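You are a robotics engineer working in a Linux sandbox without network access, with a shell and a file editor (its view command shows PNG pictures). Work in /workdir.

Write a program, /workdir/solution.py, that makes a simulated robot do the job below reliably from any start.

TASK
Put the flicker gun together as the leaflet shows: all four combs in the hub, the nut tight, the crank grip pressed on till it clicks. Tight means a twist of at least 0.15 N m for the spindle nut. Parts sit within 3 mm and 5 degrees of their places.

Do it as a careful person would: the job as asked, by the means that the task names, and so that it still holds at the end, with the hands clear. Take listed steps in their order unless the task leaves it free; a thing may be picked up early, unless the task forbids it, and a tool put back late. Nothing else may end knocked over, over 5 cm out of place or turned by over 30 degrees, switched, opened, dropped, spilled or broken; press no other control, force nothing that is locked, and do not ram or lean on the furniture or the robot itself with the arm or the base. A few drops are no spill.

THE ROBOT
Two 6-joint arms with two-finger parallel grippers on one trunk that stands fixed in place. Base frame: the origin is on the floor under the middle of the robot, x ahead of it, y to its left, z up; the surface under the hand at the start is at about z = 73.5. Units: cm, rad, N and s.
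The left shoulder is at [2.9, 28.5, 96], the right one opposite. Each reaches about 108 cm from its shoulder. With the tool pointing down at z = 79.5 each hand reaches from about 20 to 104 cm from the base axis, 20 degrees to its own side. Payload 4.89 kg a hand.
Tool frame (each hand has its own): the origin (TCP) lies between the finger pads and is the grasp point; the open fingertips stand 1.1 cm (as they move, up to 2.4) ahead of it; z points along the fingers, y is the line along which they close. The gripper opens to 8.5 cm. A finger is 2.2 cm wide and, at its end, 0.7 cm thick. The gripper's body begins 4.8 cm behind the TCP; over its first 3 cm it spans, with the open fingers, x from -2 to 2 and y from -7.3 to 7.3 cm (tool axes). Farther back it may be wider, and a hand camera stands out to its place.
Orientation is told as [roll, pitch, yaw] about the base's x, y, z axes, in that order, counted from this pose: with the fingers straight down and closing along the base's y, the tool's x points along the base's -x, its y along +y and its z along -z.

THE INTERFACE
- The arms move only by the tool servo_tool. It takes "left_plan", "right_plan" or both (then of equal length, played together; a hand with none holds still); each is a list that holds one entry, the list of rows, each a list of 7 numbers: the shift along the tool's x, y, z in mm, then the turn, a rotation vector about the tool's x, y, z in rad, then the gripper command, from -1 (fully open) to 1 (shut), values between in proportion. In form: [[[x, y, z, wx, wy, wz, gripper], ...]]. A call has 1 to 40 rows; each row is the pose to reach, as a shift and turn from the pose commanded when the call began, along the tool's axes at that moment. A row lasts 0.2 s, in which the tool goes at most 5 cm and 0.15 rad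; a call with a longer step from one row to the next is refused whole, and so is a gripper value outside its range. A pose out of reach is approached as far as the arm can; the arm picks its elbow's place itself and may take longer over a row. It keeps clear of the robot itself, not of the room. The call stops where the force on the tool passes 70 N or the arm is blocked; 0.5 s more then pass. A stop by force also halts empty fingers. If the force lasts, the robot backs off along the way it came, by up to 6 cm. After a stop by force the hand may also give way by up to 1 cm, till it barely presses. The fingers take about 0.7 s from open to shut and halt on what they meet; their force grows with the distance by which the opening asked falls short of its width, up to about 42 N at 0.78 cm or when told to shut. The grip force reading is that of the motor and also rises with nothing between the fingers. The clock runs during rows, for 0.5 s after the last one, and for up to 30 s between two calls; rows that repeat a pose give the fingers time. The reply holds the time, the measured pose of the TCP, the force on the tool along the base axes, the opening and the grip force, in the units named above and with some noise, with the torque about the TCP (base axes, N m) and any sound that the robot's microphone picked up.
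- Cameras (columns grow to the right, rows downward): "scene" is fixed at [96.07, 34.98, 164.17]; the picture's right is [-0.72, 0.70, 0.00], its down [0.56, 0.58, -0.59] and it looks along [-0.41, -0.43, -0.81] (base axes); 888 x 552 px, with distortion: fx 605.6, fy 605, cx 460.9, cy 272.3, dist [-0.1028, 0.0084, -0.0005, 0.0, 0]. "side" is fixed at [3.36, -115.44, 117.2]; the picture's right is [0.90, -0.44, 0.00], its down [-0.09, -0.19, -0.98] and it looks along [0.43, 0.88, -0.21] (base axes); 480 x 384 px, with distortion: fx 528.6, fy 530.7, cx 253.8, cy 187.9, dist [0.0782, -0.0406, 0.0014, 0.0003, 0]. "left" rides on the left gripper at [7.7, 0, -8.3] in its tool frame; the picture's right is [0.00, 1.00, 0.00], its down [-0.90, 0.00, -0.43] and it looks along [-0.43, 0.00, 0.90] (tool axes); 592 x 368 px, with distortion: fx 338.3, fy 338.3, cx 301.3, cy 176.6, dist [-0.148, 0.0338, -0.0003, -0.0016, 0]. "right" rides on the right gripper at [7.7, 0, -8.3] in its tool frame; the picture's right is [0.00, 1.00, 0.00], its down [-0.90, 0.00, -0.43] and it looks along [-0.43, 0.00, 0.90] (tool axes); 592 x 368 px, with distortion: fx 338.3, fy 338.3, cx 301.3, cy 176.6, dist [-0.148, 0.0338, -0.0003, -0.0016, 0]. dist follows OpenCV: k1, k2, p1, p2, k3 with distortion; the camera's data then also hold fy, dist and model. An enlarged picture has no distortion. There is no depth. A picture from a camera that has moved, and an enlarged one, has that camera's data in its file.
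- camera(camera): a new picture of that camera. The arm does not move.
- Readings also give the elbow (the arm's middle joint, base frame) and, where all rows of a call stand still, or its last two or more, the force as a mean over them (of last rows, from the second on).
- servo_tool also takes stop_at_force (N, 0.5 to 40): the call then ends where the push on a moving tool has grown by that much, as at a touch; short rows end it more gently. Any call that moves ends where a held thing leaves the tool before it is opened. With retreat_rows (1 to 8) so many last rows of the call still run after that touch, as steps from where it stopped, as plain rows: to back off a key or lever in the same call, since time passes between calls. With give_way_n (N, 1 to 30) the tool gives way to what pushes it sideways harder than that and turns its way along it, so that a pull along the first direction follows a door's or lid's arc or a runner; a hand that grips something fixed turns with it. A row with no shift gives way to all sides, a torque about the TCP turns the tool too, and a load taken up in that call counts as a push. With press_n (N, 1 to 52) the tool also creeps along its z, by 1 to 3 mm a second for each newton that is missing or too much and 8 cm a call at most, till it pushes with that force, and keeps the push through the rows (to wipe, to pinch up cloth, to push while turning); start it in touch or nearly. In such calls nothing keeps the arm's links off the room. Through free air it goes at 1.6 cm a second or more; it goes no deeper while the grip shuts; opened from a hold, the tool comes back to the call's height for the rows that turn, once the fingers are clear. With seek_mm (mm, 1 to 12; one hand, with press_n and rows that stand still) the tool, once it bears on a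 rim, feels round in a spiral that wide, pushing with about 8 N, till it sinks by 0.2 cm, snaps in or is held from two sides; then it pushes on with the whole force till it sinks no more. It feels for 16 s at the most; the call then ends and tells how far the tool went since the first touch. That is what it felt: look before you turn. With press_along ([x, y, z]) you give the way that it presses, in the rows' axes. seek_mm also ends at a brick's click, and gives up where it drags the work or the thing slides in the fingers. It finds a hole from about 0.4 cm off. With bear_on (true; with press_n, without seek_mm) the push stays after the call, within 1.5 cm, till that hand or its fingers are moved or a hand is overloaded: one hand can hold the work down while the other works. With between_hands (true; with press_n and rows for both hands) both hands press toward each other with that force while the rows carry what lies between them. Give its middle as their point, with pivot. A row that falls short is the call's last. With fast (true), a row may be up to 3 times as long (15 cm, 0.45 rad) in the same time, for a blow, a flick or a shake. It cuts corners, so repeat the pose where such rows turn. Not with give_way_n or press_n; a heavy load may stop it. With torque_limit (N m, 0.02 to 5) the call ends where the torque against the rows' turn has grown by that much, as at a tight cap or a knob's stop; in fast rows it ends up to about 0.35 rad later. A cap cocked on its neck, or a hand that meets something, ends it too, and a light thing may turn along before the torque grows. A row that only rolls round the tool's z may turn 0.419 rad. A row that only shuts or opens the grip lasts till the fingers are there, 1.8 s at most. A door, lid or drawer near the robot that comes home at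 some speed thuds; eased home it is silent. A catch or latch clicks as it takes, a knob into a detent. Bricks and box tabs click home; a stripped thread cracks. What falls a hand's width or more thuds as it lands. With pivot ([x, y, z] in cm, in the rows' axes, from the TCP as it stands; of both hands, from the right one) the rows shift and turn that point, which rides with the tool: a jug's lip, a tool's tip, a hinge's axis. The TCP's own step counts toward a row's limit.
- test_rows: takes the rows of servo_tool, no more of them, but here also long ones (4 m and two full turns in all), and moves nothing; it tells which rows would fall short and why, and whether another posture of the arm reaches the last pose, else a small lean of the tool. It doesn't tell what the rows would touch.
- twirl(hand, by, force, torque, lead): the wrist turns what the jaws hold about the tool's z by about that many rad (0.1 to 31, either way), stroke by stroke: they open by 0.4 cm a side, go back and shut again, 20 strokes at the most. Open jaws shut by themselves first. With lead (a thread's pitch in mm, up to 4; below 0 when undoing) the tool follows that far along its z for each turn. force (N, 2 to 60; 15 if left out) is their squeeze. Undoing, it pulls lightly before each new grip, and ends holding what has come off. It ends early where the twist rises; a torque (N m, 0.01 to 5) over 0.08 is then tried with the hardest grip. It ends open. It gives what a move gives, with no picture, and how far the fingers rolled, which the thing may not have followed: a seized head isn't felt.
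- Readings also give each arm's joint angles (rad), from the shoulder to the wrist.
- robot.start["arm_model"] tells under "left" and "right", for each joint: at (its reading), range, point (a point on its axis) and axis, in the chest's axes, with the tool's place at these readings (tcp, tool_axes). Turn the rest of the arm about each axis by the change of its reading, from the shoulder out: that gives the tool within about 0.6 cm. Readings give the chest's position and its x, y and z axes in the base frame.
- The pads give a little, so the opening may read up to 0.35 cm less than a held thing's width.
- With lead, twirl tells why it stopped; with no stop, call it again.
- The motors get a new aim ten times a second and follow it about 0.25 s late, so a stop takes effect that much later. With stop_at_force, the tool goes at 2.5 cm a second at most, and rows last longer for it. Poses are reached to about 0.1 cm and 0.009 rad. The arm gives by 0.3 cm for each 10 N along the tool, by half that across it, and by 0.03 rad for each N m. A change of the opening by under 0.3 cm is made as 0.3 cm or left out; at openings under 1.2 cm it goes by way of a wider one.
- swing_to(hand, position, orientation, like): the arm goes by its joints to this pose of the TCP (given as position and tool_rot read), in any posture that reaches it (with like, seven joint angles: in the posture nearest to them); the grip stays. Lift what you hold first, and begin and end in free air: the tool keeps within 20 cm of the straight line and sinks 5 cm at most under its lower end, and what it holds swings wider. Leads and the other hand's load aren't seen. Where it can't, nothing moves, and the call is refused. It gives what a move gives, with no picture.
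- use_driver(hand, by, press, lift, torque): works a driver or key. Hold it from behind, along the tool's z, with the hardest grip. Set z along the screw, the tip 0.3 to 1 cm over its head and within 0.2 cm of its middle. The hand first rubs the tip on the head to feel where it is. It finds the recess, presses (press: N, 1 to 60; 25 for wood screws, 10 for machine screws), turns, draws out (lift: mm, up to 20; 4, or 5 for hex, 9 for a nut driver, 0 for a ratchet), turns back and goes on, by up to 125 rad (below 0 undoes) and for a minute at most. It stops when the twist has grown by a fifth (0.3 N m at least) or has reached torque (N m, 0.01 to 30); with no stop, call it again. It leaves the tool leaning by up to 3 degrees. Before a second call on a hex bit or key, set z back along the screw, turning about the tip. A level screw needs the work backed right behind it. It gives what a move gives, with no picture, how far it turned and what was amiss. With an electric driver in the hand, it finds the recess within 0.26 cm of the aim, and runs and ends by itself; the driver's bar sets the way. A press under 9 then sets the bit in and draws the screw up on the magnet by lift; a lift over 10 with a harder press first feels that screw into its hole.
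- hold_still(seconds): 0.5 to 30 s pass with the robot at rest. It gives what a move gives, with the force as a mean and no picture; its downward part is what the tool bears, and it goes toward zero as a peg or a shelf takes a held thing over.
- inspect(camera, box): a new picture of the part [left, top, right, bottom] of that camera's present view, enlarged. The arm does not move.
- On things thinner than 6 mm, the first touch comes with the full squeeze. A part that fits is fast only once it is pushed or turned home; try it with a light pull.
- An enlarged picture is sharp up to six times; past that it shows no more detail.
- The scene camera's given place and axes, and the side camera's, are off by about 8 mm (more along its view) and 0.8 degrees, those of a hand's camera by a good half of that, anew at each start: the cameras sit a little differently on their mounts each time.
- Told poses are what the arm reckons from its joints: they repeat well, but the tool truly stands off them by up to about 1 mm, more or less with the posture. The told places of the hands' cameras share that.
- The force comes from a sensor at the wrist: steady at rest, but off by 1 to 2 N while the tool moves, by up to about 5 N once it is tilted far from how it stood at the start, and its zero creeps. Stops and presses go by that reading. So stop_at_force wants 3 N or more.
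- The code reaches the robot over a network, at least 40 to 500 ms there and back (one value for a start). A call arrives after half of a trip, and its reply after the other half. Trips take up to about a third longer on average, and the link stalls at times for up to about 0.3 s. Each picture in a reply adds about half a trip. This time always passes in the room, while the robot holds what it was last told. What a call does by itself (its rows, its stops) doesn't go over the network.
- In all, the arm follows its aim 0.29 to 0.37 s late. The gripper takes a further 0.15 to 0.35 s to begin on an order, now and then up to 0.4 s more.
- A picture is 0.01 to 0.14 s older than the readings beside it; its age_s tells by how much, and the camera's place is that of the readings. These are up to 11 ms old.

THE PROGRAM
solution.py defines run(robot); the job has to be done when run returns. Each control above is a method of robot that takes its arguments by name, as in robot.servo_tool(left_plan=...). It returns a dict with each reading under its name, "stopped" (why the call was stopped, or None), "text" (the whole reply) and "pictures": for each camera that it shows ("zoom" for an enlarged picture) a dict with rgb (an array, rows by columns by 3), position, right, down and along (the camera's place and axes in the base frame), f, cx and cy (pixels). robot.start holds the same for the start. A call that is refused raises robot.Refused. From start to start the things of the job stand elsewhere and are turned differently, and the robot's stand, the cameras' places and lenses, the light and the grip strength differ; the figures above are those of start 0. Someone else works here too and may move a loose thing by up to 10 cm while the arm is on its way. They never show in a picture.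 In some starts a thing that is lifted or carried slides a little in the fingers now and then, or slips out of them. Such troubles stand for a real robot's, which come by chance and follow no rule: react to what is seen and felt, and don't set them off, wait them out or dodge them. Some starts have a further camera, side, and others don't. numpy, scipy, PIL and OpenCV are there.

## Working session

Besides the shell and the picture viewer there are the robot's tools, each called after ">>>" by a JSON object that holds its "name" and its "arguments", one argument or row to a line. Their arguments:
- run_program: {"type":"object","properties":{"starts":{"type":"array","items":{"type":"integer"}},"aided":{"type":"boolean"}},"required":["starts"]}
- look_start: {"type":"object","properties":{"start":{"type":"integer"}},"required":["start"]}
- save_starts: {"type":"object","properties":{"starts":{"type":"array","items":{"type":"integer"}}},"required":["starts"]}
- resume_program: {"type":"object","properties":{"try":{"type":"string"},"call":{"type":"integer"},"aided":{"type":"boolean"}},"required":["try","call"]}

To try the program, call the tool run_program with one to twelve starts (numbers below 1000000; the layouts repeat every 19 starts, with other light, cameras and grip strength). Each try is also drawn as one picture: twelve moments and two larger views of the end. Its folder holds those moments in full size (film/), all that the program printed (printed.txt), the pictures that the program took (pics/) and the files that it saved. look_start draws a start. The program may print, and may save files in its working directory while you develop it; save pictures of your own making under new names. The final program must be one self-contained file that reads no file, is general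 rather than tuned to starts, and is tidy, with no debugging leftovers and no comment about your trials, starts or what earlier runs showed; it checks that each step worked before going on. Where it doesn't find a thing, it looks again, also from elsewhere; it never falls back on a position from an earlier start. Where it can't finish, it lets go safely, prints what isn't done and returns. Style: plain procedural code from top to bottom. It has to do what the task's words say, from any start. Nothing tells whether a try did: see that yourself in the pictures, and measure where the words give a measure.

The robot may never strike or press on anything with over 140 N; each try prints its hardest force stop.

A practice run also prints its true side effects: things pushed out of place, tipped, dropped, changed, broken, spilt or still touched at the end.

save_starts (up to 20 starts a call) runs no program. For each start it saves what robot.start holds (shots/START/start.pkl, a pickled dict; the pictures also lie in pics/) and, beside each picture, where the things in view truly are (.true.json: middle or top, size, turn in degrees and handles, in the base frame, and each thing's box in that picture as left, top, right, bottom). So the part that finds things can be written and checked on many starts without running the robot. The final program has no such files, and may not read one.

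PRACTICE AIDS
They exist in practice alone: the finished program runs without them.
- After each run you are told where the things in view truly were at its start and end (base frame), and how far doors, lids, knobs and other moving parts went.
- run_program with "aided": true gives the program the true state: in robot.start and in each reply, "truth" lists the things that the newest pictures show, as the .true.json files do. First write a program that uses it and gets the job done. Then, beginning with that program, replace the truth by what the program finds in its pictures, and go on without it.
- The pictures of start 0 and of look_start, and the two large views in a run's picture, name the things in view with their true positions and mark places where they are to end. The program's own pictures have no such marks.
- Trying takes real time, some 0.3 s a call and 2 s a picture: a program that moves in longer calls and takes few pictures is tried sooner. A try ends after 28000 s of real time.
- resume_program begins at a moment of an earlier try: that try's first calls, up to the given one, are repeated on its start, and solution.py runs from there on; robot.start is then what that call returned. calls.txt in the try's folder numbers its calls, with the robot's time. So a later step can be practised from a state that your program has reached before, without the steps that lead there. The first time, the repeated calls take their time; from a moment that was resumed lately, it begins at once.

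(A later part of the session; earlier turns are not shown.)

>>> {"name": "run_program", "arguments": {
  "starts": [73,12,72],
  "aided": true
}}

```text
start 73: the program ran to its end; ended at 74 s after 44 calls; force stops 0; side effects: none; picture: runs/021_start73/film.png
truly, at the start (base frame, cm): slotted hub middle [50.1, -3.3, 78.6], turned 81.0 degrees; spring comb middle [67.0, -26.8, 78.5], turned -90.0 degrees; spring comb middle [67.0, -38.8, 78.5], turned -90.0 degrees; spring comb middle [74.5, -26.8, 78.5], turned -90.0 degrees; spring comb middle [74.5, -38.8, 78.5], turned -90.0 degrees; flick roller middle [56.0, -36.0, 78.6], turned -90.0 degrees; side cover middle [71.9, 29.7, 76.0], turned -51.0 degrees; crank middle [53.4, 34.3, 75.5], turned 171.0 degrees; spindle nut middle [32.6, 21.0, 74.3], turned -38.0 degrees; crank grip middle [50.5, -41.1, 75.8], turned -47.0 degrees; gun drum middle [63.9, -6.6, 81.1], turned -90.0 degrees; flicker gun work board middle [65.0, -4.0, 74.9], turned -90.0 degrees
truly, at the end (base frame, cm): slotted hub middle [50.1, -3.3, 78.6], turned 81.0 degrees; spring comb middle [67.0, -26.8, 78.5], turned -90.0 degrees; spring comb middle [67.0, -38.8, 78.5], turned -90.0 degrees; spring comb middle [74.5, -26.8, 78.5], turned -90.0 degrees; spring comb middle [74.5, -38.8, 78.5], turned -90.0 degrees; flick roller middle [56.0, -36.0, 78.6], turned -90.0 degrees; side cover middle [71.9, 29.7, 76.0], turned -51.0 degrees; crank middle [53.4, 34.3, 75.5], turned 171.0 degrees; spindle nut middle [32.6, 21.0, 74.3], turned -38.0 degrees; crank grip middle [50.5, -41.1, 75.8], turned -47.0 degrees; gun drum middle [63.9, -6.6, 81.1], turned -90.0 degrees; flicker gun work board middle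 [65.0, -4.0, 74.9], turned -90.0 degrees
left start [-0.23 -0.05  0.41] [ 0.23 -0.05 -0.41]
right start [-0.02 -0.01  0.03] [ 0.02 -0.01 -0.03]
['1.84 times; it has an f, cx and cy of its own', 'pictures', 'stopped', 'text', 'truth'] ['age_s', 'along', 'cx', 'cy', 'down', 'f', 'position', 'rgb', 'right']
left 0 vs servo reply [-0.23 -0.04  0.42] [ 0.23 -0.04 -0.41] | own reply [-0.23 -0.04  0.42] [ 0.23 -0.04 -0.41] | camera [-0.23 -0.04  0.41] moved [0. 0. 0.]
left 1 vs servo reply [-0.22 -0.05  0.43] [ 0.22 -0.05 -0.43] | own reply [-0.22 -0.05  0.43] [ 0.22 -0.05 -0.43] | camera [-0.23 -0.05  0.43] moved [0. 0. 0.]
left 2 vs servo reply [-0.14  0.01  0.42] [-0.    0.14 -0.42] | own reply [-0.14  0.01  0.42] [-0.    0.14 -0.42] | camera [-0.14  0.01  0.43] moved [0. 0. 0.]
left 3 vs servo reply [-0.3  -0.04  0.39] [-0.02 -0.17 -0.46] | own reply [-0.3  -0.04  0.39] [-0.02 -0.17 -0.46] | camera [-0.3  -0.04  0.39] moved [0. 0. 0.]
left 4 vs servo reply [-0.17  0.07  0.47] [-0.18  0.03 -0.47] | own reply [-0.17  0.07  0.47] [-0.18  0.03 -0.47] | camera [-0.18  0.07  0.49] moved [0. 0. 0.]
left 5 vs servo reply [-0.2  -0.05  0.39] [ 0.31 -0.04 -0.31] | own reply [-0.2  -0.05  0.39] [ 0.31 -0.04 -0.31] | camera [-0.21 -0.06  0.41] moved [0. 0. 0.]
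['1.84 times; it has an f, cx and cy of its own', 'pictures', 'stopped', 'text', 'truth'] ['age_s', 'along', 'cx', 'cy', 'down', 'f', 'position', 'rgb', 'right']
right 0 vs servo reply [-0.05 -0.03  0.  ] [ 0.05 -0.03 -0.  ] | own reply [-0.05 -0.03  0.  ] [ 0.05 -0.03 -0.  ] | camera [-0.04 -0.04 -0.01] moved [0. 0. 0.]
right 1 vs servo reply [-0.03  0.02  0.01] [ 0.03  0.02 -0.01] | own reply [-0.03  0.02  0.01] [ 0.03  0.02 -0.01] | camera [-0.03 -0.    0.01] moved [0. 0. 0.]
right 2 vs servo reply [-0.03 -0.03  0.02] [-0.02 -0.03 -0.02] | own reply [-0.03 -0.03  0.02] [-0.02 -0.03 -0.02] | camera [-0.03 -0.04  0.01] moved [0. 0. 0.]
right 3 vs servo reply [-0.02 -0.03  0.  ] [ 0.03  0.01 -0.01] | own reply [-0.02 -0.03  0.  ] [ 0.03  0.01 -0.01] | camera [-0.02 -0.03  0.  ] moved [0. 0. 0.]
right 4 vs servo reply [ 0.02  0.05 -0.01] [ 0.05 -0.03  0.01] | own reply [ 0.02  0.05 -0.01] [ 0.05 -0.03  0.01] | camera [ 0.03  0.04 -0.01] moved [0. 0. 0.]
right 5 vs servo reply [-0.05 -0.02 -0.  ] [ 0.05 -0.02  0.02] | own reply [-0.05 -0.02 -0.  ] [ 0.05 -0.02  0.02] | camera [-0.06 -0.01  0.  ] moved [0. 0. 0.]

start 12: the program ran to its end; ended at 82 s after 44 calls; force stops 0; side effects: none; picture: runs/021_start12/film.png
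truly, at the start (base frame, cm): slotted hub middle [51.6, -26.2, 78.6], turned -103.0 degrees; spring comb middle [67.0, -26.8, 78.5], turned -90.0 degrees; spring comb middle [67.0, -38.8, 78.5], turned -90.0 degrees; spring comb middle [74.5, -26.8, 78.5], turned -90.0 degrees; spring comb middle [74.5, -38.8, 78.5], turned -90.0 degrees; flick roller middle [56.0, -36.0, 78.6], turned -90.0 degrees; side cover middle [65.6, 24.3, 76.0], turned 118.0 degrees; crank middle [43.3, 12.5, 74.6], turned -112.0 degrees; spindle nut middle [49.4, 23.2, 75.2], turned -60.0 degrees; crank grip middle [55.8, -55.9, 74.9], turned 94.0 degrees; gun drum middle [63.9, -6.6, 81.1], turned -90.0 degrees; flicker gun work board middle [65.0, -4.0, 74.9], turned -90.0 degrees
truly, at the end (base frame, cm): slotted hub middle [51.6, -26.2, 78.6], turned -103.0 degrees; spring comb middle [67.0, -26.8, 78.5], turned -90.0 degrees; spring comb middle [67.0, -38.8, 78.5], turned -90.0 degrees; spring comb middle [74.5, -26.8, 78.5], turned -90.0 degrees; spring comb middle [74.5, -38.8, 78.5], turned -90.0 degrees; flick roller middle [56.0, -36.0, 78.6], turned -90.0 degrees; side cover middle [65.6, 24.3, 76.0], turned 118.0 degrees; crank middle [43.3, 12.5, 74.6], turned -112.0 degrees; spindle nut middle [49.4, 23.2, 75.2], turned -60.0 degrees; crank grip middle [55.8, -55.9, 74.9], turned 94.0 degrees; gun drum middle [63.9, -6.6, 81.1], turned -90.0 degrees; flicker gun work board middle [65.0, -4.0, 74.9], turned -90.0 degrees
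left start [ 0.03 -0.08  0.02] [-0.03 -0.08 -0.02]
right start [-0.57  0.01  1.21] [ 0.56  0.01 -1.22]
['1.84 times; it has an f, cx and cy of its own', 'pictures', 'stopped', 'text', 'truth'] ['age_s', 'along', 'cx', 'cy', 'down', 'f', 'position', 'rgb', 'right']
left 0 vs servo reply [ 0.06 -0.11  0.05] [-0.06 -0.11 -0.05] | own reply [ 0.06 -0.11  0.05] [-0.06 -0.11 -0.05] | camera [ 0.05 -0.11  0.05] moved [0. 0. 0.]
left 1 vs servo reply [ 0.04 -0.05 -0.  ] [-0.04 -0.05  0.  ] | own reply [ 0.04 -0.05 -0.  ] [-0.04 -0.05  0.  ] | camera [ 0.04 -0.04 -0.  ] moved [0. 0. 0.]
left 2 vs servo reply [0.12 0.   0.03] [-0.01 -0.12 -0.03] | own reply [0.12 0.   0.03] [-0.01 -0.12 -0.03] | camera [0.12 0.01 0.03] moved [0. 0. 0.]
left 3 vs servo reply [-0.04 -0.04  0.01] [-0.04 -0.04 -0.02] | own reply [-0.04 -0.04  0.01] [-0.04 -0.04 -0.02] | camera [-0.04 -0.04  0.01] moved [0. 0. 0.]
left 4 vs servo reply [0.1  0.09 0.04] [ 0.04 -0.13 -0.04] | own reply [0.1  0.09 0.04] [ 0.04 -0.13 -0.04] | camera [0.1  0.1  0.03] moved [0. 0. 0.]
left 5 vs servo reply [ 0.04 -0.11  0.06] [-0.02 -0.11 -0.07] | own reply [ 0.04 -0.11  0.06] [-0.02 -0.11 -0.07] | camera [ 0.04 -0.11  0.06] moved [0. 0. 0.]
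['1.84 times; it has an f, cx and cy of its own', 'pictures', 'stopped', 'text', 'truth'] ['age_s', 'along', 'cx', 'cy', 'down', 'f', 'position', 'rgb', 'right']
right 0 vs servo reply [-0.55 -0.01  1.25] [ 0.54 -0.02 -1.26] | own reply [-0.55 -0.01  1.25] [ 0.54 -0.02 -1.26] | camera [-0.55 -0.01  1.25] moved [0. 0. 0.]
right 1 vs servo reply [-0.57  0.01  1.22] [ 0.57  0.02 -1.22] | own reply [-0.57  0.01  1.22] [ 0.57  0.02 -1.22] | camera [-0.57  0.01  1.21] moved [0. 0. 0.]
right 2 vs servo reply [-0.59  0.02  1.18] [ 0.06 -0.59 -1.17] | own reply [-0.59  0.02  1.18] [ 0.06 -0.59 -1.17] | camera [-0.59  0.02  1.18] moved [0. 0. 0.]
right 3 vs servo reply [-0.53 -0.02  1.21] [ 0.04  0.14 -1.31] | own reply [-0.53 -0.02  1.21] [ 0.04  0.14 -1.31] | camera [-0.52 -0.02  1.21] moved [0. 0. 0.]
right 4 vs servo reply [-0.55  0.01  1.18] [-0.46 -0.28 -1.18] | own reply [-0.55  0.01  1.18] [-0.46 -0.28 -1.18] | camera [-0.55  0.01  1.17] moved [0. 0. 0.]
right 5 vs servo reply [-0.57  0.04  1.25] [ 0.91  0.05 -1.02] | own reply [-0.57  0.04  1.25] [ 0.91  0.05 -1.02] | camera [-0.56  0.04  1.24] moved [0. 0. 0.]

start 72: the program ran to its end; ended at 72 s after 44 calls; force stops 0; side effects: none; picture: runs/021_start72/film.png
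truly, at the start (base frame, cm): slotted hub middle [71.1, -29.1, 78.6], turned 99.0 degrees; spring comb middle [82.0, -31.9, 78.5], turned -90.0 degrees; spring comb middle [82.0, -43.9, 78.5], turned -90.0 degrees; spring comb middle [89.5, -31.9, 78.5], turned -90.0 degrees; spring comb middle [89.5, -43.9, 78.5], turned -90.0 degrees; flick roller middle [71.0, -41.0, 78.6], turned -90.0 degrees; side cover middle [86.9, 17.9, 76.0], turned 24.0 degrees; crank middle [66.8, 20.2, 75.5], turned -179.0 degrees; spindle nut middle [66.5, 28.7, 75.2], turned 164.0 degrees; crank grip middle [63.2, -50.1, 75.8], turned 167.0 degrees; gun drum middle [78.9, -11.6, 81.1], turned -90.0 degrees; flicker gun work board middle [80.0, -9.0, 74.9], turned -90.0 degrees
truly, at the end (base frame, cm): slotted hub middle [71.1, -29.1, 78.6], turned 99.0 degrees; spring comb middle [82.0, -31.9, 78.5], turned -90.0 degrees; spring comb middle [82.0, -43.9, 78.5], turned -90.0 degrees; spring comb middle [89.5, -31.9, 78.5], turned -90.0 degrees; spring comb middle [89.5, -43.9, 78.5], turned -90.0 degrees; flick roller middle [71.0, -41.0, 78.6], turned -90.0 degrees; side cover middle [86.9, 17.9, 76.0], turned 24.0 degrees; crank middle [66.8, 20.2, 75.5], turned -179.0 degrees; spindle nut middle [66.5, 28.7, 75.2], turned 164.0 degrees; crank grip middle [63.2, -50.1, 75.8], turned 167.0 degrees
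left start [-0.11  0.    0.  ] [ 0.11  0.   -0.  ]
right start [-0.02  0.02 -0.01] [0.02 0.02 0.01]
['1.84 times; it has an f, cx and cy of its own', 'pictures', 'stopped', 'text', 'truth'] ['age_s', 'along', 'cx', 'cy', 'down', 'f', 'position', 'rgb', 'right']
left 0 vs servo reply [-0.07  0.02 -0.01] [0.07 0.02 0.01] | own reply [-0.07  0.02 -0.01] [0.07 0.02 0.01] | camera [-0.07  0.02 -0.01] moved [0. 0. 0.]
left 1 vs servo reply [-0.12  0.02  0.01] [ 0.12  0.02 -0.01] | own reply [-0.12  0.02  0.01] [ 0.12  0.02 -0.01] | camera [-0.11  0.05  0.02] moved [0. 0. 0.]
left 2 vs servo reply [-0.05 -0.08 -0.02] [0.09 0.04 0.02] | own reply [-0.05 -0.08 -0.02] [0.09 0.04 0.02] | camera [-0.05 -0.07 -0.03] moved [0. 0. 0.]
left 3 vs servo reply [ 0.04  0.07 -0.01] [0.07 0.04 0.02] | own reply [ 0.04  0.07 -0.01] [0.07 0.04 0.02] | camera [ 0.03  0.07 -0.  ] moved [0. 0. 0.]
left 4 vs servo reply [ 0.04 -0.04 -0.02] [0.06 0.01 0.02] | own reply [ 0.04 -0.04 -0.02] [0.06 0.01 0.02] | camera [ 0.04 -0.04 -0.02] moved [0. 0. 0.]
left 5 vs servo reply [-0.09 -0.    0.01] [ 0.09 -0.    0.02] | own reply [-0.09 -0.    0.01] [ 0.09 -0.    0.02] | camera [-0.1  0.   0. ] moved [0. 0. 0.]
['1.84 times; it has an f, cx and cy of its own', 'pictures', 'stopped', 'text', 'truth'] ['age_s', 'along', 'cx', 'cy', 'down', 'f', 'position', 'rgb', 'right']
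right 0 vs servo reply [-0.05 -0.01  0.02] [ 0.05 -0.01 -0.02] | own reply [-0.05 -0.01  0.02] [ 0.05 -0.01 -0.02] | camera [-0.04 -0.02  0.02] moved [0. 0. 0.]
right 1 vs servo reply [-0.02  0.04  0.03] [ 0.02  0.04 -0.03] | own reply [-0.02  0.04  0.03] [ 0.02  0.04 -0.03] | camera [-0.02  0.02  0.02] moved [0. 0. 0.]
right 2 vs servo reply [-0.02  0.02  0.02] [ 0.02 -0.01 -0.02] | own reply [-0.02  0.02  0.02] [ 0.02 -0.01 -0.02] | camera [-0.02  0.02  0.02] moved [0. 0. 0.]
right 3 vs servo reply [-0.05  0.03 -0.  ] [-0.02  0.05 -0.01] | own reply [-0.05  0.03 -0.  ] [-0.02  0.05 -0.01] | camera [-0.05  0.03 -0.  ] moved [0. 0. 0.]
right 4 vs servo reply [ 0.01 -0.02 -0.01] [-0.    0.02  0.01] | own reply [ 0.01 -0.02 -0.01] [-0.    0.02  0.01] | camera [ 0.01 -0.02 -0.01] moved [0. 0. 0.]
right 5 vs servo reply [-0.03  0.03  0.01] [ 0.03  0.03 -0.  ] | own reply [-0.03  0.03  0.01] [ 0.03  0.03 -0.  ] | camera [-0.04  0.04  0.02] moved [0. 0. 0.]
```

```bash
cd /workdir; wc -l dev/p*.py; cat dev/mk.sh; cat dev/p1_geom.py dev/p3_arm.py
```

```text
  290 dev/p1_geom.py
  184 dev/p2_fit.py
  213 dev/p3_arm.py
  220 dev/p4_plan.py
  350 dev/p5_see.py
  339 dev/p6_job.py
 1596 total
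#!/bin/bash
cd /workdir/dev; cat p[0-9]_*.py "$@" > ../solution.py; python3 -c "import ast;ast.parse(open('../solution.py').read())"
"""Put the flicker gun together: hub, four combs, roller, cover, crank, nut, grip.

Parts are found by fitting wire models to the hand cameras' pictures. Lengths are in cm,
angles in rad, and a pose is a 4 x 4 matrix in the base frame.
"""
from functools import lru_cache

import cv2
import numpy as np
from numpy.linalg import inv, norm
from scipy.spatial import ConvexHull, cKDTree
from scipy.spatial.transform import Rotation

PI = np.pi
UP = np.array([0.0, 0.0, 1.0])


# ---------------------------------------------------------------- poses

def unit(v):
    return v / (norm(v, axis=-1, keepdims=True) + 1e-12)


def wrap(angle, period=2 * PI):
    return (angle + period / 2) % period - period / 2


def frame(point, axes):
    pose = np.eye(4)
    pose[:3, :3], pose[:3, 3] = axes, point
    return pose


def shift(x, y, z):
    return frame([x, y, z], np.eye(3))


def turn(x, y, z):
    return frame([0, 0, 0], Rotation.from_rotvec([x, y, z]).as_matrix())


def turned_about(point, x, y, z):
    return shift(*point) @ turn(x, y, z) @ shift(*-np.asarray(point))


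def rotvec(pose):
    return Rotation.from_matrix(pose[:3, :3]).as_rotvec()


def apply(pose, points):
    return np.asarray(points, float) @ pose[:3, :3].T + pose[:3, 3]


def nudged(pose, twist, about):
    """The pose turned by twist[:3] about a point and shifted by twist[3:]."""
    return shift(*twist[3:]) @ turned_about(about, *twist[:3]) @ pose


def lean_of(axis):
    """The shortest turn that takes the vertical to this axis."""
    return unit(np.cross(UP, axis)) * np.arccos(np.clip(axis[2], -1, 1))


def tilt_of(pose):
    return np.arccos(np.clip(pose[2, 2], -1, 1))


def heading(pose):
    upright = turn(*-lean_of(pose[:3, 2])) @ pose
    return np.arctan2(upright[1, 0], upright[0, 0])


DOWN = turn(0, PI, 0)


def pointing(point, yaw, pitch=0.0):
    """A tool pose with the fingers down."""
    return shift(*point) @ turn(0, 0, yaw) @ turn(0, pitch, 0) @ DOWN


# ---------------------------------------------------------------- wire models
# A model holds edge samples (point, direction, the normals of the two faces that meet there,
# length) and convex hulls that hide what lies behind them.

def circle(radius, x=0.0, y=0.0, sides=40):
    a = np.arange(sides) * 2 * PI / sides
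    return np.c_[x + radius * np.cos(a), y + radius * np.sin(a)]


def rectangle(x0, x1, y0, y1):
    return np.array([[x0, y0], [x1, y0], [x1, y1], [x0, y1]], float)


def square(side):
    return rectangle(-side / 2, side / 2, -side / 2, side / 2)


def rounded(side, radius):
    """The outline at this distance round a square."""
    return np.vstack([np.roll(circle(radius, *corner, 8), 4 - 2 * k, 0)[:3] for k, corner in enumerate(square(side))])


def at_height(outline, z):
    return np.c_[outline, np.full(len(outline), z)]


def sample_edges(a, b, n1, n2, gap):
    length = norm(b - a, axis=1)
    count = np.ceil(length / gap).astype(int)
    i = np.repeat(np.arange(len(a)), count)
    part = np.concatenate([(np.arange(c) + 0.5) / c for c in count])[:, None]
    n1, n2 = np.broadcast_to(n1, a.shape), np.broadcast_to(n2, a.shape)
    return np.hstack([a[i] + part * (b - a)[i], unit(b - a)[i], n1[i], n2[i], (length / count)[i, None]])


def hull(points):
    return np.unique(np.round(ConvexHull(points).equations, 4), axis=0)


def solid(rings, gap=0.25, foot=True, top=True):
    """A convex body through closed outlines, listed from its foot up."""
    ahead = [np.roll(ring, -1, 0) for ring in rings]
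    sides = [unit(np.cross(b - a, above - a)) for a, b, above in zip(rings, ahead, rings[1:])]
    faces = [-UP if foot else sides[0]] + sides + [UP if top else sides[-1]]
    edges = [sample_edges(ring, ahead[k], faces[k], faces[k + 1], gap) for k, ring in enumerate(rings)]
    edges += [sample_edges(rings[k], rings[k + 1], np.roll(n, 1, 0), n, gap) for k, n in enumerate(sides)]
    return {"edges": np.vstack(edges), "hulls": [hull(np.vstack(rings))]}


def prism(outline, z0, z1, gap=0.25):
    return solid([at_height(outline, z0), at_height(outline, z1)], gap)


def lathe(profile, x=0.0, y=0.0, sides=40, **options):
    return solid([at_height(circle(r, x, y, sides), z) for r, z in profile], **options)


def line(points, normal, gap=0.25):
    """An edge drawn on a face, seen whenever that face is."""
    points, normal = np.asarray(points, float), np.asarray(normal, float)
    return {"edges": sample_edges(points[:-1], points[1:], normal, normal / 2, gap), "hulls": []}


def hole(outline, z, side=1):
    return line(at_height(np.vstack([outline, outline[:1]]), z), side * UP)


def moved_hulls(hulls, pose):
    return [planes @ inv(pose) for planes in hulls]


def moved(model, pose):
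    e = model["edges"]
    vectors = [e[:, k:k + 3] @ pose[:3, :3].T for k in (3, 6, 9)]
    return {"edges": np.hstack([apply(pose, e[:, :3]), *vectors, e[:, 12:]]),
            "hulls": moved_hulls(model["hulls"], pose)}


def joined(*models):
    return {"edges": np.vstack([m["edges"] for m in models]), "hulls": sum((m["hulls"] for m in models), [])}


def turned_part(*models):
    """A model that looks the same however it is spun about its z."""
    return {**joined(*models), "round": True}


def some_edges(model, wanted):
    return {**model, "edges": model["edges"][wanted(model["edges"][:, 0], model["edges"][:, 2])]}


def drum_outline(radius, half_mouth, depth=11.0):
    reach = np.arctan2(half_mouth, -depth) - np.arccos(radius / np.hypot(depth, half_mouth))
    a = np.linspace(-reach, reach, 40)
    return np.vstack([[-depth, -half_mouth], radius * np.c_[np.cos(a), np.sin(a)], [-depth, half_mouth]])


# Every part has its origin at its foot, on the axis that it is put on by.
ROLLER_PIN, OTHER_PIN, CRANK_PIN = (-6.09, 3.4), (-9.19, -3.8), (6.2, 0.0)
SLOT_RADIUS = 1.52
BOARD_OUTLINE, BOARD_THICKNESS = rectangle(-18, 18, -45, 45), 0.9
HOLDERS = [(x, y) for x in (2.0, 9.5) for y in (-20.5, -32.5)]
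# The battens and the cheeks of the comb holders on the board: their bounds in x and y, and their height.
FITTINGS = ([(x0, x1, y - 0.5, y + 0.5, 0.8)
             for x0, x1, y in ((-15, -11, 26), (-15, -11, 31.6), (-3, 9, 22), (-3, 9, 33.2))]
            + [(x + dx - 0.4, x + dx + 0.4, y - 4.2, y - 1.2, 2.0) for x, y in HOLDERS for dx in (-0.55, 0.55)])


def drum_model():
    pins = [lathe([(0.3, 0.3), (0.3, 9.7), (0.15, 10.0)], x, y, 16, gap=0.4) for x, y in (ROLLER_PIN, OTHER_PIN)]
    wall = drum_outline(7.9, 5.6)[[0, 1, 7, 14, 20, 27, 34, 40, 41]]
    panels = [hull(np.vstack([at_height(np.array([a, b]) * k, z) for k in (0.96, 1) for z in (0, 8.8)]))
              for a, b in zip(wall, wall[1:])]
    return joined(line(at_height(drum_outline(7.9, 5.6), 8.9), UP, 0.5),
                  line(at_height(drum_outline(7.59, 5.27), 8.9), UP, 0.5),
                  line([[-11, -5.27, 0.29], [-11, 5.27, 0.29]], UP, 0.4),
                  line([[0.91, -8.1, 7.92], [0.91, -12.52, 7.92], [-0.91, -12.52, 7.92], [-0.91, -8.1, 7.92]], UP),
                  prism(square(0.97), 0.3, 12.3, 0.3), lathe([(0.3, 12.3), (0.3, 13.4), (0.2, 13.51)], sides=16),
                  *pins, {"edges": np.zeros((0, 13)), "hulls": panels})


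def hub_model():
    slot = np.array([[2.49, 0.186], [1.983, 0.186], [1.983, 0.463], [1.058, 0.463]])
    slot = np.vstack([slot, slot[::-1] * [1, -1]])
    quarter = joined(line(at_height(slot, 8.4), UP), line(at_height(slot, 0), -UP),
                     *[line([[2.5, y, 0], [2.5, y, 8.4]], [1, 0, 0], 0.4) for y in (-0.186, 0.186)])
    return joined(lathe([(2.5, 0), (2.5, 8.4)]), hole(square(1.105), 8.4), hole(square(1.105), 0, -1),
                  *[moved(quarter, turn(0, 0, k * PI / 2)) for k in range(4)])


def comb_model():
    tines = [prism(rectangle(1.8, 4.89, -0.06, 0.06), z, z + 0.8, 0.4) for z in 0.2 + 1.2 * np.arange(7)]
    spine = [at_height(rounded(0.64, radius), z) for radius, z in
             ((0.002, 0), (0.057, 0.023), (0.08, 0.08), (0.08, 8.32), (0.057, 8.377), (0.002, 8.4))]
    comb = joined(solid(spine, 0.15), prism(rectangle(0.39, 1.8, -0.08, 0.08), 0.2, 8.2, 0.4), *tines)
    return some_edges(comb, lambda x, z: np.abs(x - 1.8) > 0.01)


def roller_model():
    return turned_part(lathe([(0.9, 0), (0.9, 8.4)]), hole(circle(0.36), 8.4), hole(circle(0.36), 0, -1))


def cover_model():
    return joined(prism(drum_outline(7.91, 5.6), 0, 0.3, 0.5), lathe([(1.69, 0.3), (1.69, 1.7)]),
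                  hole(circle(0.767), 1.7),
                  *[hole(circle(0.383, x, y, 16), 0.3) for x, y in (ROLLER_PIN, OTHER_PIN)])


def crank_model():
    a, b = np.linspace(-1.522, 1.522, 14), np.linspace(1.522, 2 * PI - 1.522, 18)
    arm = np.vstack([CRANK_PIN + 1.09 * np.c_[np.cos(a), np.sin(a)], 1.39 * np.c_[np.cos(b), np.sin(b)]])
    return joined(prism(arm, 0, 1.0), lathe([(1.34, 1.0), (1.34, 1.8)]), hole(square(1.095), 1.8),
                  hole(square(1.095), 0, -1), lathe([(0.4, 1.0), (0.4, 2.0), (0.255, 2.2)], *CRANK_PIN, 20))


def nut_model():
    return turned_part(lathe([(0.8, 0), (0.8, 0.6)], top=False), lathe([(1.343, 0.6), (1.343, 1.38), (1.25, 1.6)]),
                       hole(circle(0.33), 1.6), hole(circle(0.33), 0, -1))


def grip_model():
    return turned_part(lathe([(1.1, 0), (1.1, 1.4)], top=False), hole(circle(0.43), 0, -1),
                       lathe([(1.1, 1.4), (1.55, 3.0), (1.55, 4.3), (1.1, 4.9)], foot=False))


def board_model():
    """The work board with its battens and comb holders; the origin is the middle of its top."""
    return joined(line(at_height(np.vstack([BOARD_OUTLINE, BOARD_OUTLINE[0]]), 0), UP, 1.0),
                  *[prism(rectangle(*bounds), 0, height, 0.4) for *bounds, height in FITTINGS])


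MODELS = {"drum": drum_model(), "hub": hub_model(), "comb": comb_model(), "roller": roller_model(),
          "cover": cover_model(), "crank": crank_model(), "nut": nut_model(), "grip": grip_model(),
          "board": board_model()}
# A comb's tines look alike at many heights; these edges don't.
COMB_RIM = some_edges(MODELS["comb"], lambda x, z: (z < 0.25) | (z > 8.15) | (x > 4.85))
SPINE_FOOT = some_edges(MODELS["comb"], lambda x, z: (x < 0.45) & (z < 1.5))
SPINE_ENDS = some_edges(MODELS["comb"], lambda x, z: (x < 0.45) & ((z < 1.5) | (z > 8.2)))


def fingertip(opening):
    """How far the fingertips stand ahead of the TCP."""
    return np.sqrt(5.715 ** 2 - (opening / 2 - 0.5) ** 2) - 3.24


def box(x0, x1, y0, y1, z0, z1):
    return np.array([[x, y, z] for x in (x0, x1) for y in (y0, y1) for z in (z0, z1)], float)


def gripper_corners(opening):
    """Convex pieces of the hand in the tool frame: six of the fingers, then the body and what it carries."""
    y, tip = opening / 2, fingertip(opening)
    finger = [box(-1.12, 1.12, y, y + 0.8, tip - 3.8, tip),
              np.vstack([box(-0.8, 0.8, y + 0.5, y + 1.3, tip - 1.0, tip - 0.9),
                         box(-1.4, 1.4, y + 0.2, y + 1.8, tip - 4.5, tip - 3.4)]),
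              np.vstack([box(-2, 2, y + 0.1, y + 3.1, tip - 5.5, tip - 3.7), box(-2, 2, 0.6, 6.4, -8.5, -7.5)])]
    return finger + [piece * [1, -1, 1] for piece in finger] + [
        box(-2, 2, -2.6, 2.6, -7.8, -4.8), box(-3.9, 3.9, -4.5, 4.5, -19, -7.0), box(3.9, 10.0, -3.2, 3.2, -13, -7.4),
        box(-6, -3.9, -3, 3, -13.5, -8.5)]


@lru_cache(None)
def gripper_hulls(opening):
    return [hull(piece) for piece in gripper_corners(opening)]


def points_of(name, pose):
    return apply(pose, MODELS[name]["edges"][::5, :3])


# ---------------------------------------------------------------- the arms and their cameras

SIDE = {"left": 1, "right": -1}
FULL_OPENING = 8.52
MAX_STRETCH, MAX_ROLL, MAX_TILT = 81.0, 3.0, 1.1
CAMERA_PITCH = 0.445
CAMERA = frame([7.7, 0, -8.3], np.array([[0, -np.cos(CAMERA_PITCH), -np.sin(CAMERA_PITCH)], [1, 0, 0],
                                         [0, -np.sin(CAMERA_PITCH), np.cos(CAMERA_PITCH)]]))
TABLE = 73.5
state = {}


class Trouble(Exception):
    """A step didn't work; the text says what was seen or felt."""


def call(control, **arguments):
    robot = state["robot"]
    try:
        reply = getattr(robot, control)(**arguments)
    except robot.Refused as refusal:
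        raise Trouble(f"{control} was refused: {refusal}") from None
    if "left_position" in reply:
        state["reply"] = reply
    if any(text.startswith("heard") and ("snap" in text or "click" in text) for text in reply["text"].splitlines()):
        state["clicked"] = True
    if "left the tool" in str(reply.get("stopped")):
        raise Trouble("the held part slipped from the fingers")
    return reply


def reading(hand, name):
    return np.array(state["reply"][f"{hand}_{name}"], float)


def tool_pose(hand):
    axes = Rotation.from_euler("xyz", reading(hand, "tool_rot")).as_matrix()
    return frame(reading(hand, "position"), axes) @ DOWN


def wrist(hand, point, direction):
    """For a TCP and the way the fingers point: the arm's stretch, the wrist's outward axis and its joints' places."""
    last = point - 24.2 * direction
    x, y, _ = np.moveaxis(last - state[hand]["shoulder"], -1, 0)
    bearing = np.arctan2(y, x) + SIDE[hand] * np.arcsin(np.minimum(13.4 / np.hypot(x, y), 1))
    across = np.stack([-np.sin(bearing), np.cos(bearing), 0 * bearing], -1)
    outward = unit(np.cross(direction, across))
    first = last - 10 * outward + SIDE[hand] * 13.4 * across
    return norm(first - state[hand]["shoulder"], axis=-1), outward, np.stack([first, last - 10 * outward, last], -2)


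def wrist_roll(hand, tool):
    outward = wrist(hand, tool[..., :3, 3], tool[..., :3, 2])[1]
    return np.arctan2((outward * tool[..., :3, 1]).sum(-1), -(outward * tool[..., :3, 0]).sum(-1))


def strain(hand, tools):
    """How awkward each of these tool poses is for the arm; infinite where the arm can't take it."""
    stretch, _, joints = wrist(hand, tools[..., :3, 3], tools[..., :3, 2])
    roll, tilt = wrist_roll(hand, tools), np.arccos(np.clip(-tools[..., 2, 2], -1, 1))
    possible = ((stretch < MAX_STRETCH) & (stretch > 18) & (np.abs(roll) < MAX_ROLL) & (tilt < MAX_TILT)
                & (joints[..., 1:, 0].min(-1) > 17) & (joints[..., 2].min(-1) > TABLE + 9))
    cost = (tilt / 0.6) ** 2 + (np.maximum(stretch - 77, 0) / 6) ** 2 + 0.2 * (roll / MAX_ROLL) ** 2
    return np.where(possible, cost, np.inf)


def posed(hand, point, lean, roll):
    """The tool pose with this lean and wrist roll, leaned outward as much more as it takes to reach the point."""
    for _ in range(120):
        direction = -turn(*lean)[:3, 2]
        stretch, outward, _ = wrist(hand, point, direction)
        if stretch < MAX_STRETCH + 0.3:
            break
        lean = lean + 0.005 * unit(np.cross(outward, UP))
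    x = -outward * np.cos(roll) - np.cross(direction, outward) * np.sin(roll)
    return frame(point, np.c_[x, np.cross(direction, x), direction])


def path(hand, start, goal, step):
    """Tool poses on the line from start to goal; the wrist turns the way that stays inside its range."""
    ends = np.array([[*pose[:3, 3], *lean_of(-pose[:3, 2]), wrist_roll(hand, pose)] for pose in (start, goal)])
    count = int(norm(goal[:3, 3] - start[:3, 3]) / step) + 1
    while True:
        poses = [posed(hand, p[:3], p[3:6], p[6]) for p in np.linspace(*ends, count + 1)[1:]]
        widest = max(norm(rotvec(inv(a) @ b)) for a, b in zip([start] + poses, poses))
        if widest < 0.135 or count > 80:
            return poses
        count = int(count * widest / 0.13) + 1


def rows_for(hand, start, poses):
    steps = [inv(start) @ pose for pose in poses]
    return [[[*map(float, 10 * s[:3, 3]), *map(float, rotvec(s)), state[hand]["grip"]] for s in steps]]


def follow(hand, poses, **options):
    """Play the poses in as many calls as they take; gives the reason if the arm was stopped."""
    start, stopped = tool_pose(hand), None
    while poses and not stopped:
        turned = np.cumsum([norm(rotvec(inv(a) @ b)) for a, b in zip([start] + poses, poses)])
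        count = min(int((turned < 2.9).sum()), 40)
        stopped = call("servo_tool", **{hand + "_plan": rows_for(hand, start, poses[:count])}, **options)["stopped"]
        start, poses = poses[count - 1], poses[count:]
    return stopped


def move(hand, goal, step=3.5, **options):
    return follow(hand, path(hand, tool_pose(hand), goal, step), **options)


def rise(hand, height, step=1.0, **options):
    return move(hand, shift(0, 0, height) @ tool_pose(hand), step, **options)


def lower(hand, depth, slow_at, force):
    """Go straight down until the force has grown by so much, gently near the depths at which a touch is expected."""
    depths, start = [0.05], tool_pose(hand)
    while depths[-1] < depth:
        gentle = any(-0.8 < depths[-1] - touch < 0.25 for touch in slow_at)
        depths.append(min(depths[-1] + (0.07 if gentle else 0.3), depth))
    return follow(hand, [shift(0, 0, -d) @ start for d in depths], stop_at_force=force)


def set_opening(hand, opening):
    grip = float(np.clip(1 - 2 * opening / FULL_OPENING, -1, 1))
    if grip != state[hand]["grip"]:
        state[hand]["grip"] = grip
        follow(hand, [tool_pose(hand)])


def hand_points(hand):
    """Corners of the hand and points of what it holds, in the tool frame."""
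    points = np.vstack(gripper_corners(float(reading(hand, "width"))))
    held = state[hand]["held"]
    return np.vstack([points, points_of(held["name"], held["pose"])]) if held else points


def travel(hand, goal):
    """Go to the goal with the hand and its load above everything on the table on the way."""
    start, points = tool_pose(hand), hand_points(hand)
    hang = max(pose[2, 3] - apply(pose, points)[:, 2].min() for pose in [start] + path(hand, start, goal, 10))
    poses, height = [start], ceiling() + hang
    for end in (start, goal):
        above = shift(0, 0, max(height - end[2, 3], 0)) @ end
        poses += path(hand, poses[-1], above, 3.5)
    stopped = follow(hand, poses[1:] + poses[-1:])
    if not stopped and above[2, 3] > goal[2, 3] + 0.1:
        stopped = move(hand, goal, 1.0, stop_at_force=12)
    miss = norm(reading(hand, "position") - goal[:3, 3])
    if stopped or miss > 1.5:
        raise Trouble(f"the {hand} arm stopped {miss:.1f} cm short of its goal: {stopped}")


def park(hand):
    rest = posed(hand, np.array([40.0, 53 * SIDE[hand], 108]), np.zeros(3), 0)
    if norm(reading(hand, "position") - rest[:3, 3]) > 3:
        travel(hand, rest)


def use(hand):
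    """Make room for this hand."""
    for other in SIDE:
        if other != hand:
            park(other)


def settle(hand, goal, point=(0, 0, 0), within=0.03):
    """Correct the pose until a point of the tool frame is at its goal sideways."""
    for _ in range(5):
        now = tool_pose(hand)
        miss = apply(goal, point) - apply(now, point)
        angle = norm(rotvec(inv(now) @ goal))
        if norm(miss[:2]) < within and abs(miss[2]) < 0.12 and angle < 0.009:
            break
        move(hand, goal if angle >= 0.009 else shift(*miss) @ now)


def look(hand, points, margin=0.0):
    """An enlarged picture that frames the points, with the margin in cm around them."""
    lens = state[hand]["lens"]
    size = np.array(lens["rgb"].shape[1::-1])
    local = apply(inv(tool_pose(hand) @ state[hand]["mount"]), np.reshape(points, (-1, 3)))
    depth = np.maximum(local[:, 2:], 1)
    rays = np.clip(local[:, :2] / depth, -1.1, 1.1)
    r2 = (rays ** 2).sum(1, keepdims=True)
    k1, k2 = lens["dist"][:2]
    pixels = rays * (1 + k1 * r2 + k2 * r2 ** 2) * lens["f"] + [lens["cx"], lens["cy"]]
    rim = margin * lens["f"] / depth
    low, high = np.clip((pixels - rim).min(0), 0, size), np.clip((pixels + rim).max(0), 0, size)
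    half = np.clip(((high - low) / size).max(), 0.2, 1) * size / 2
    centre = np.clip((low + high) / 2, half, size - half)
    box = [int(round(v)) for v in (*(centre - half), *(centre + half))]
    picture = call("inspect", camera=hand, box=box)["pictures"]["zoom"]
    axes = Rotation.from_matrix(np.array([picture["right"], picture["down"], picture["along"]]).T).as_matrix()
    tool = frame(picture["position"], axes) @ inv(CAMERA)
    fingers = gripper_hulls(round(float(reading(hand, "width")), 1))[:6]
    return {"rgb": picture["rgb"], "size": np.array(picture["rgb"].shape[1::-1]), "f": picture["f"],
            "centre": np.array([picture["cx"], picture["cy"]]), "hand": hand, "tool": tool,
            "camera": tool @ state[hand]["mount"], "blockers": moved_hulls(fingers, tool), **gradients(picture["rgb"])}


def behind(view, things):
    """The view, with these things taken to hide what lies behind them."""
    hulls = [planes for thing in things for planes in moved_hulls(MODELS[thing["name"]]["hulls"], thing["pose"])]
    return {**view, "blockers": view["blockers"] + hulls}


def viewpoint(point, distance, yaw, slant):
    """The tool pose whose camera looks at the point from that far, slanted from the vertical."""
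    tool = pointing(point, yaw, CAMERA_PITCH - slant)
    return shift(*(point - apply(tool @ CAMERA, [0, 0, distance]))) @ tool
```

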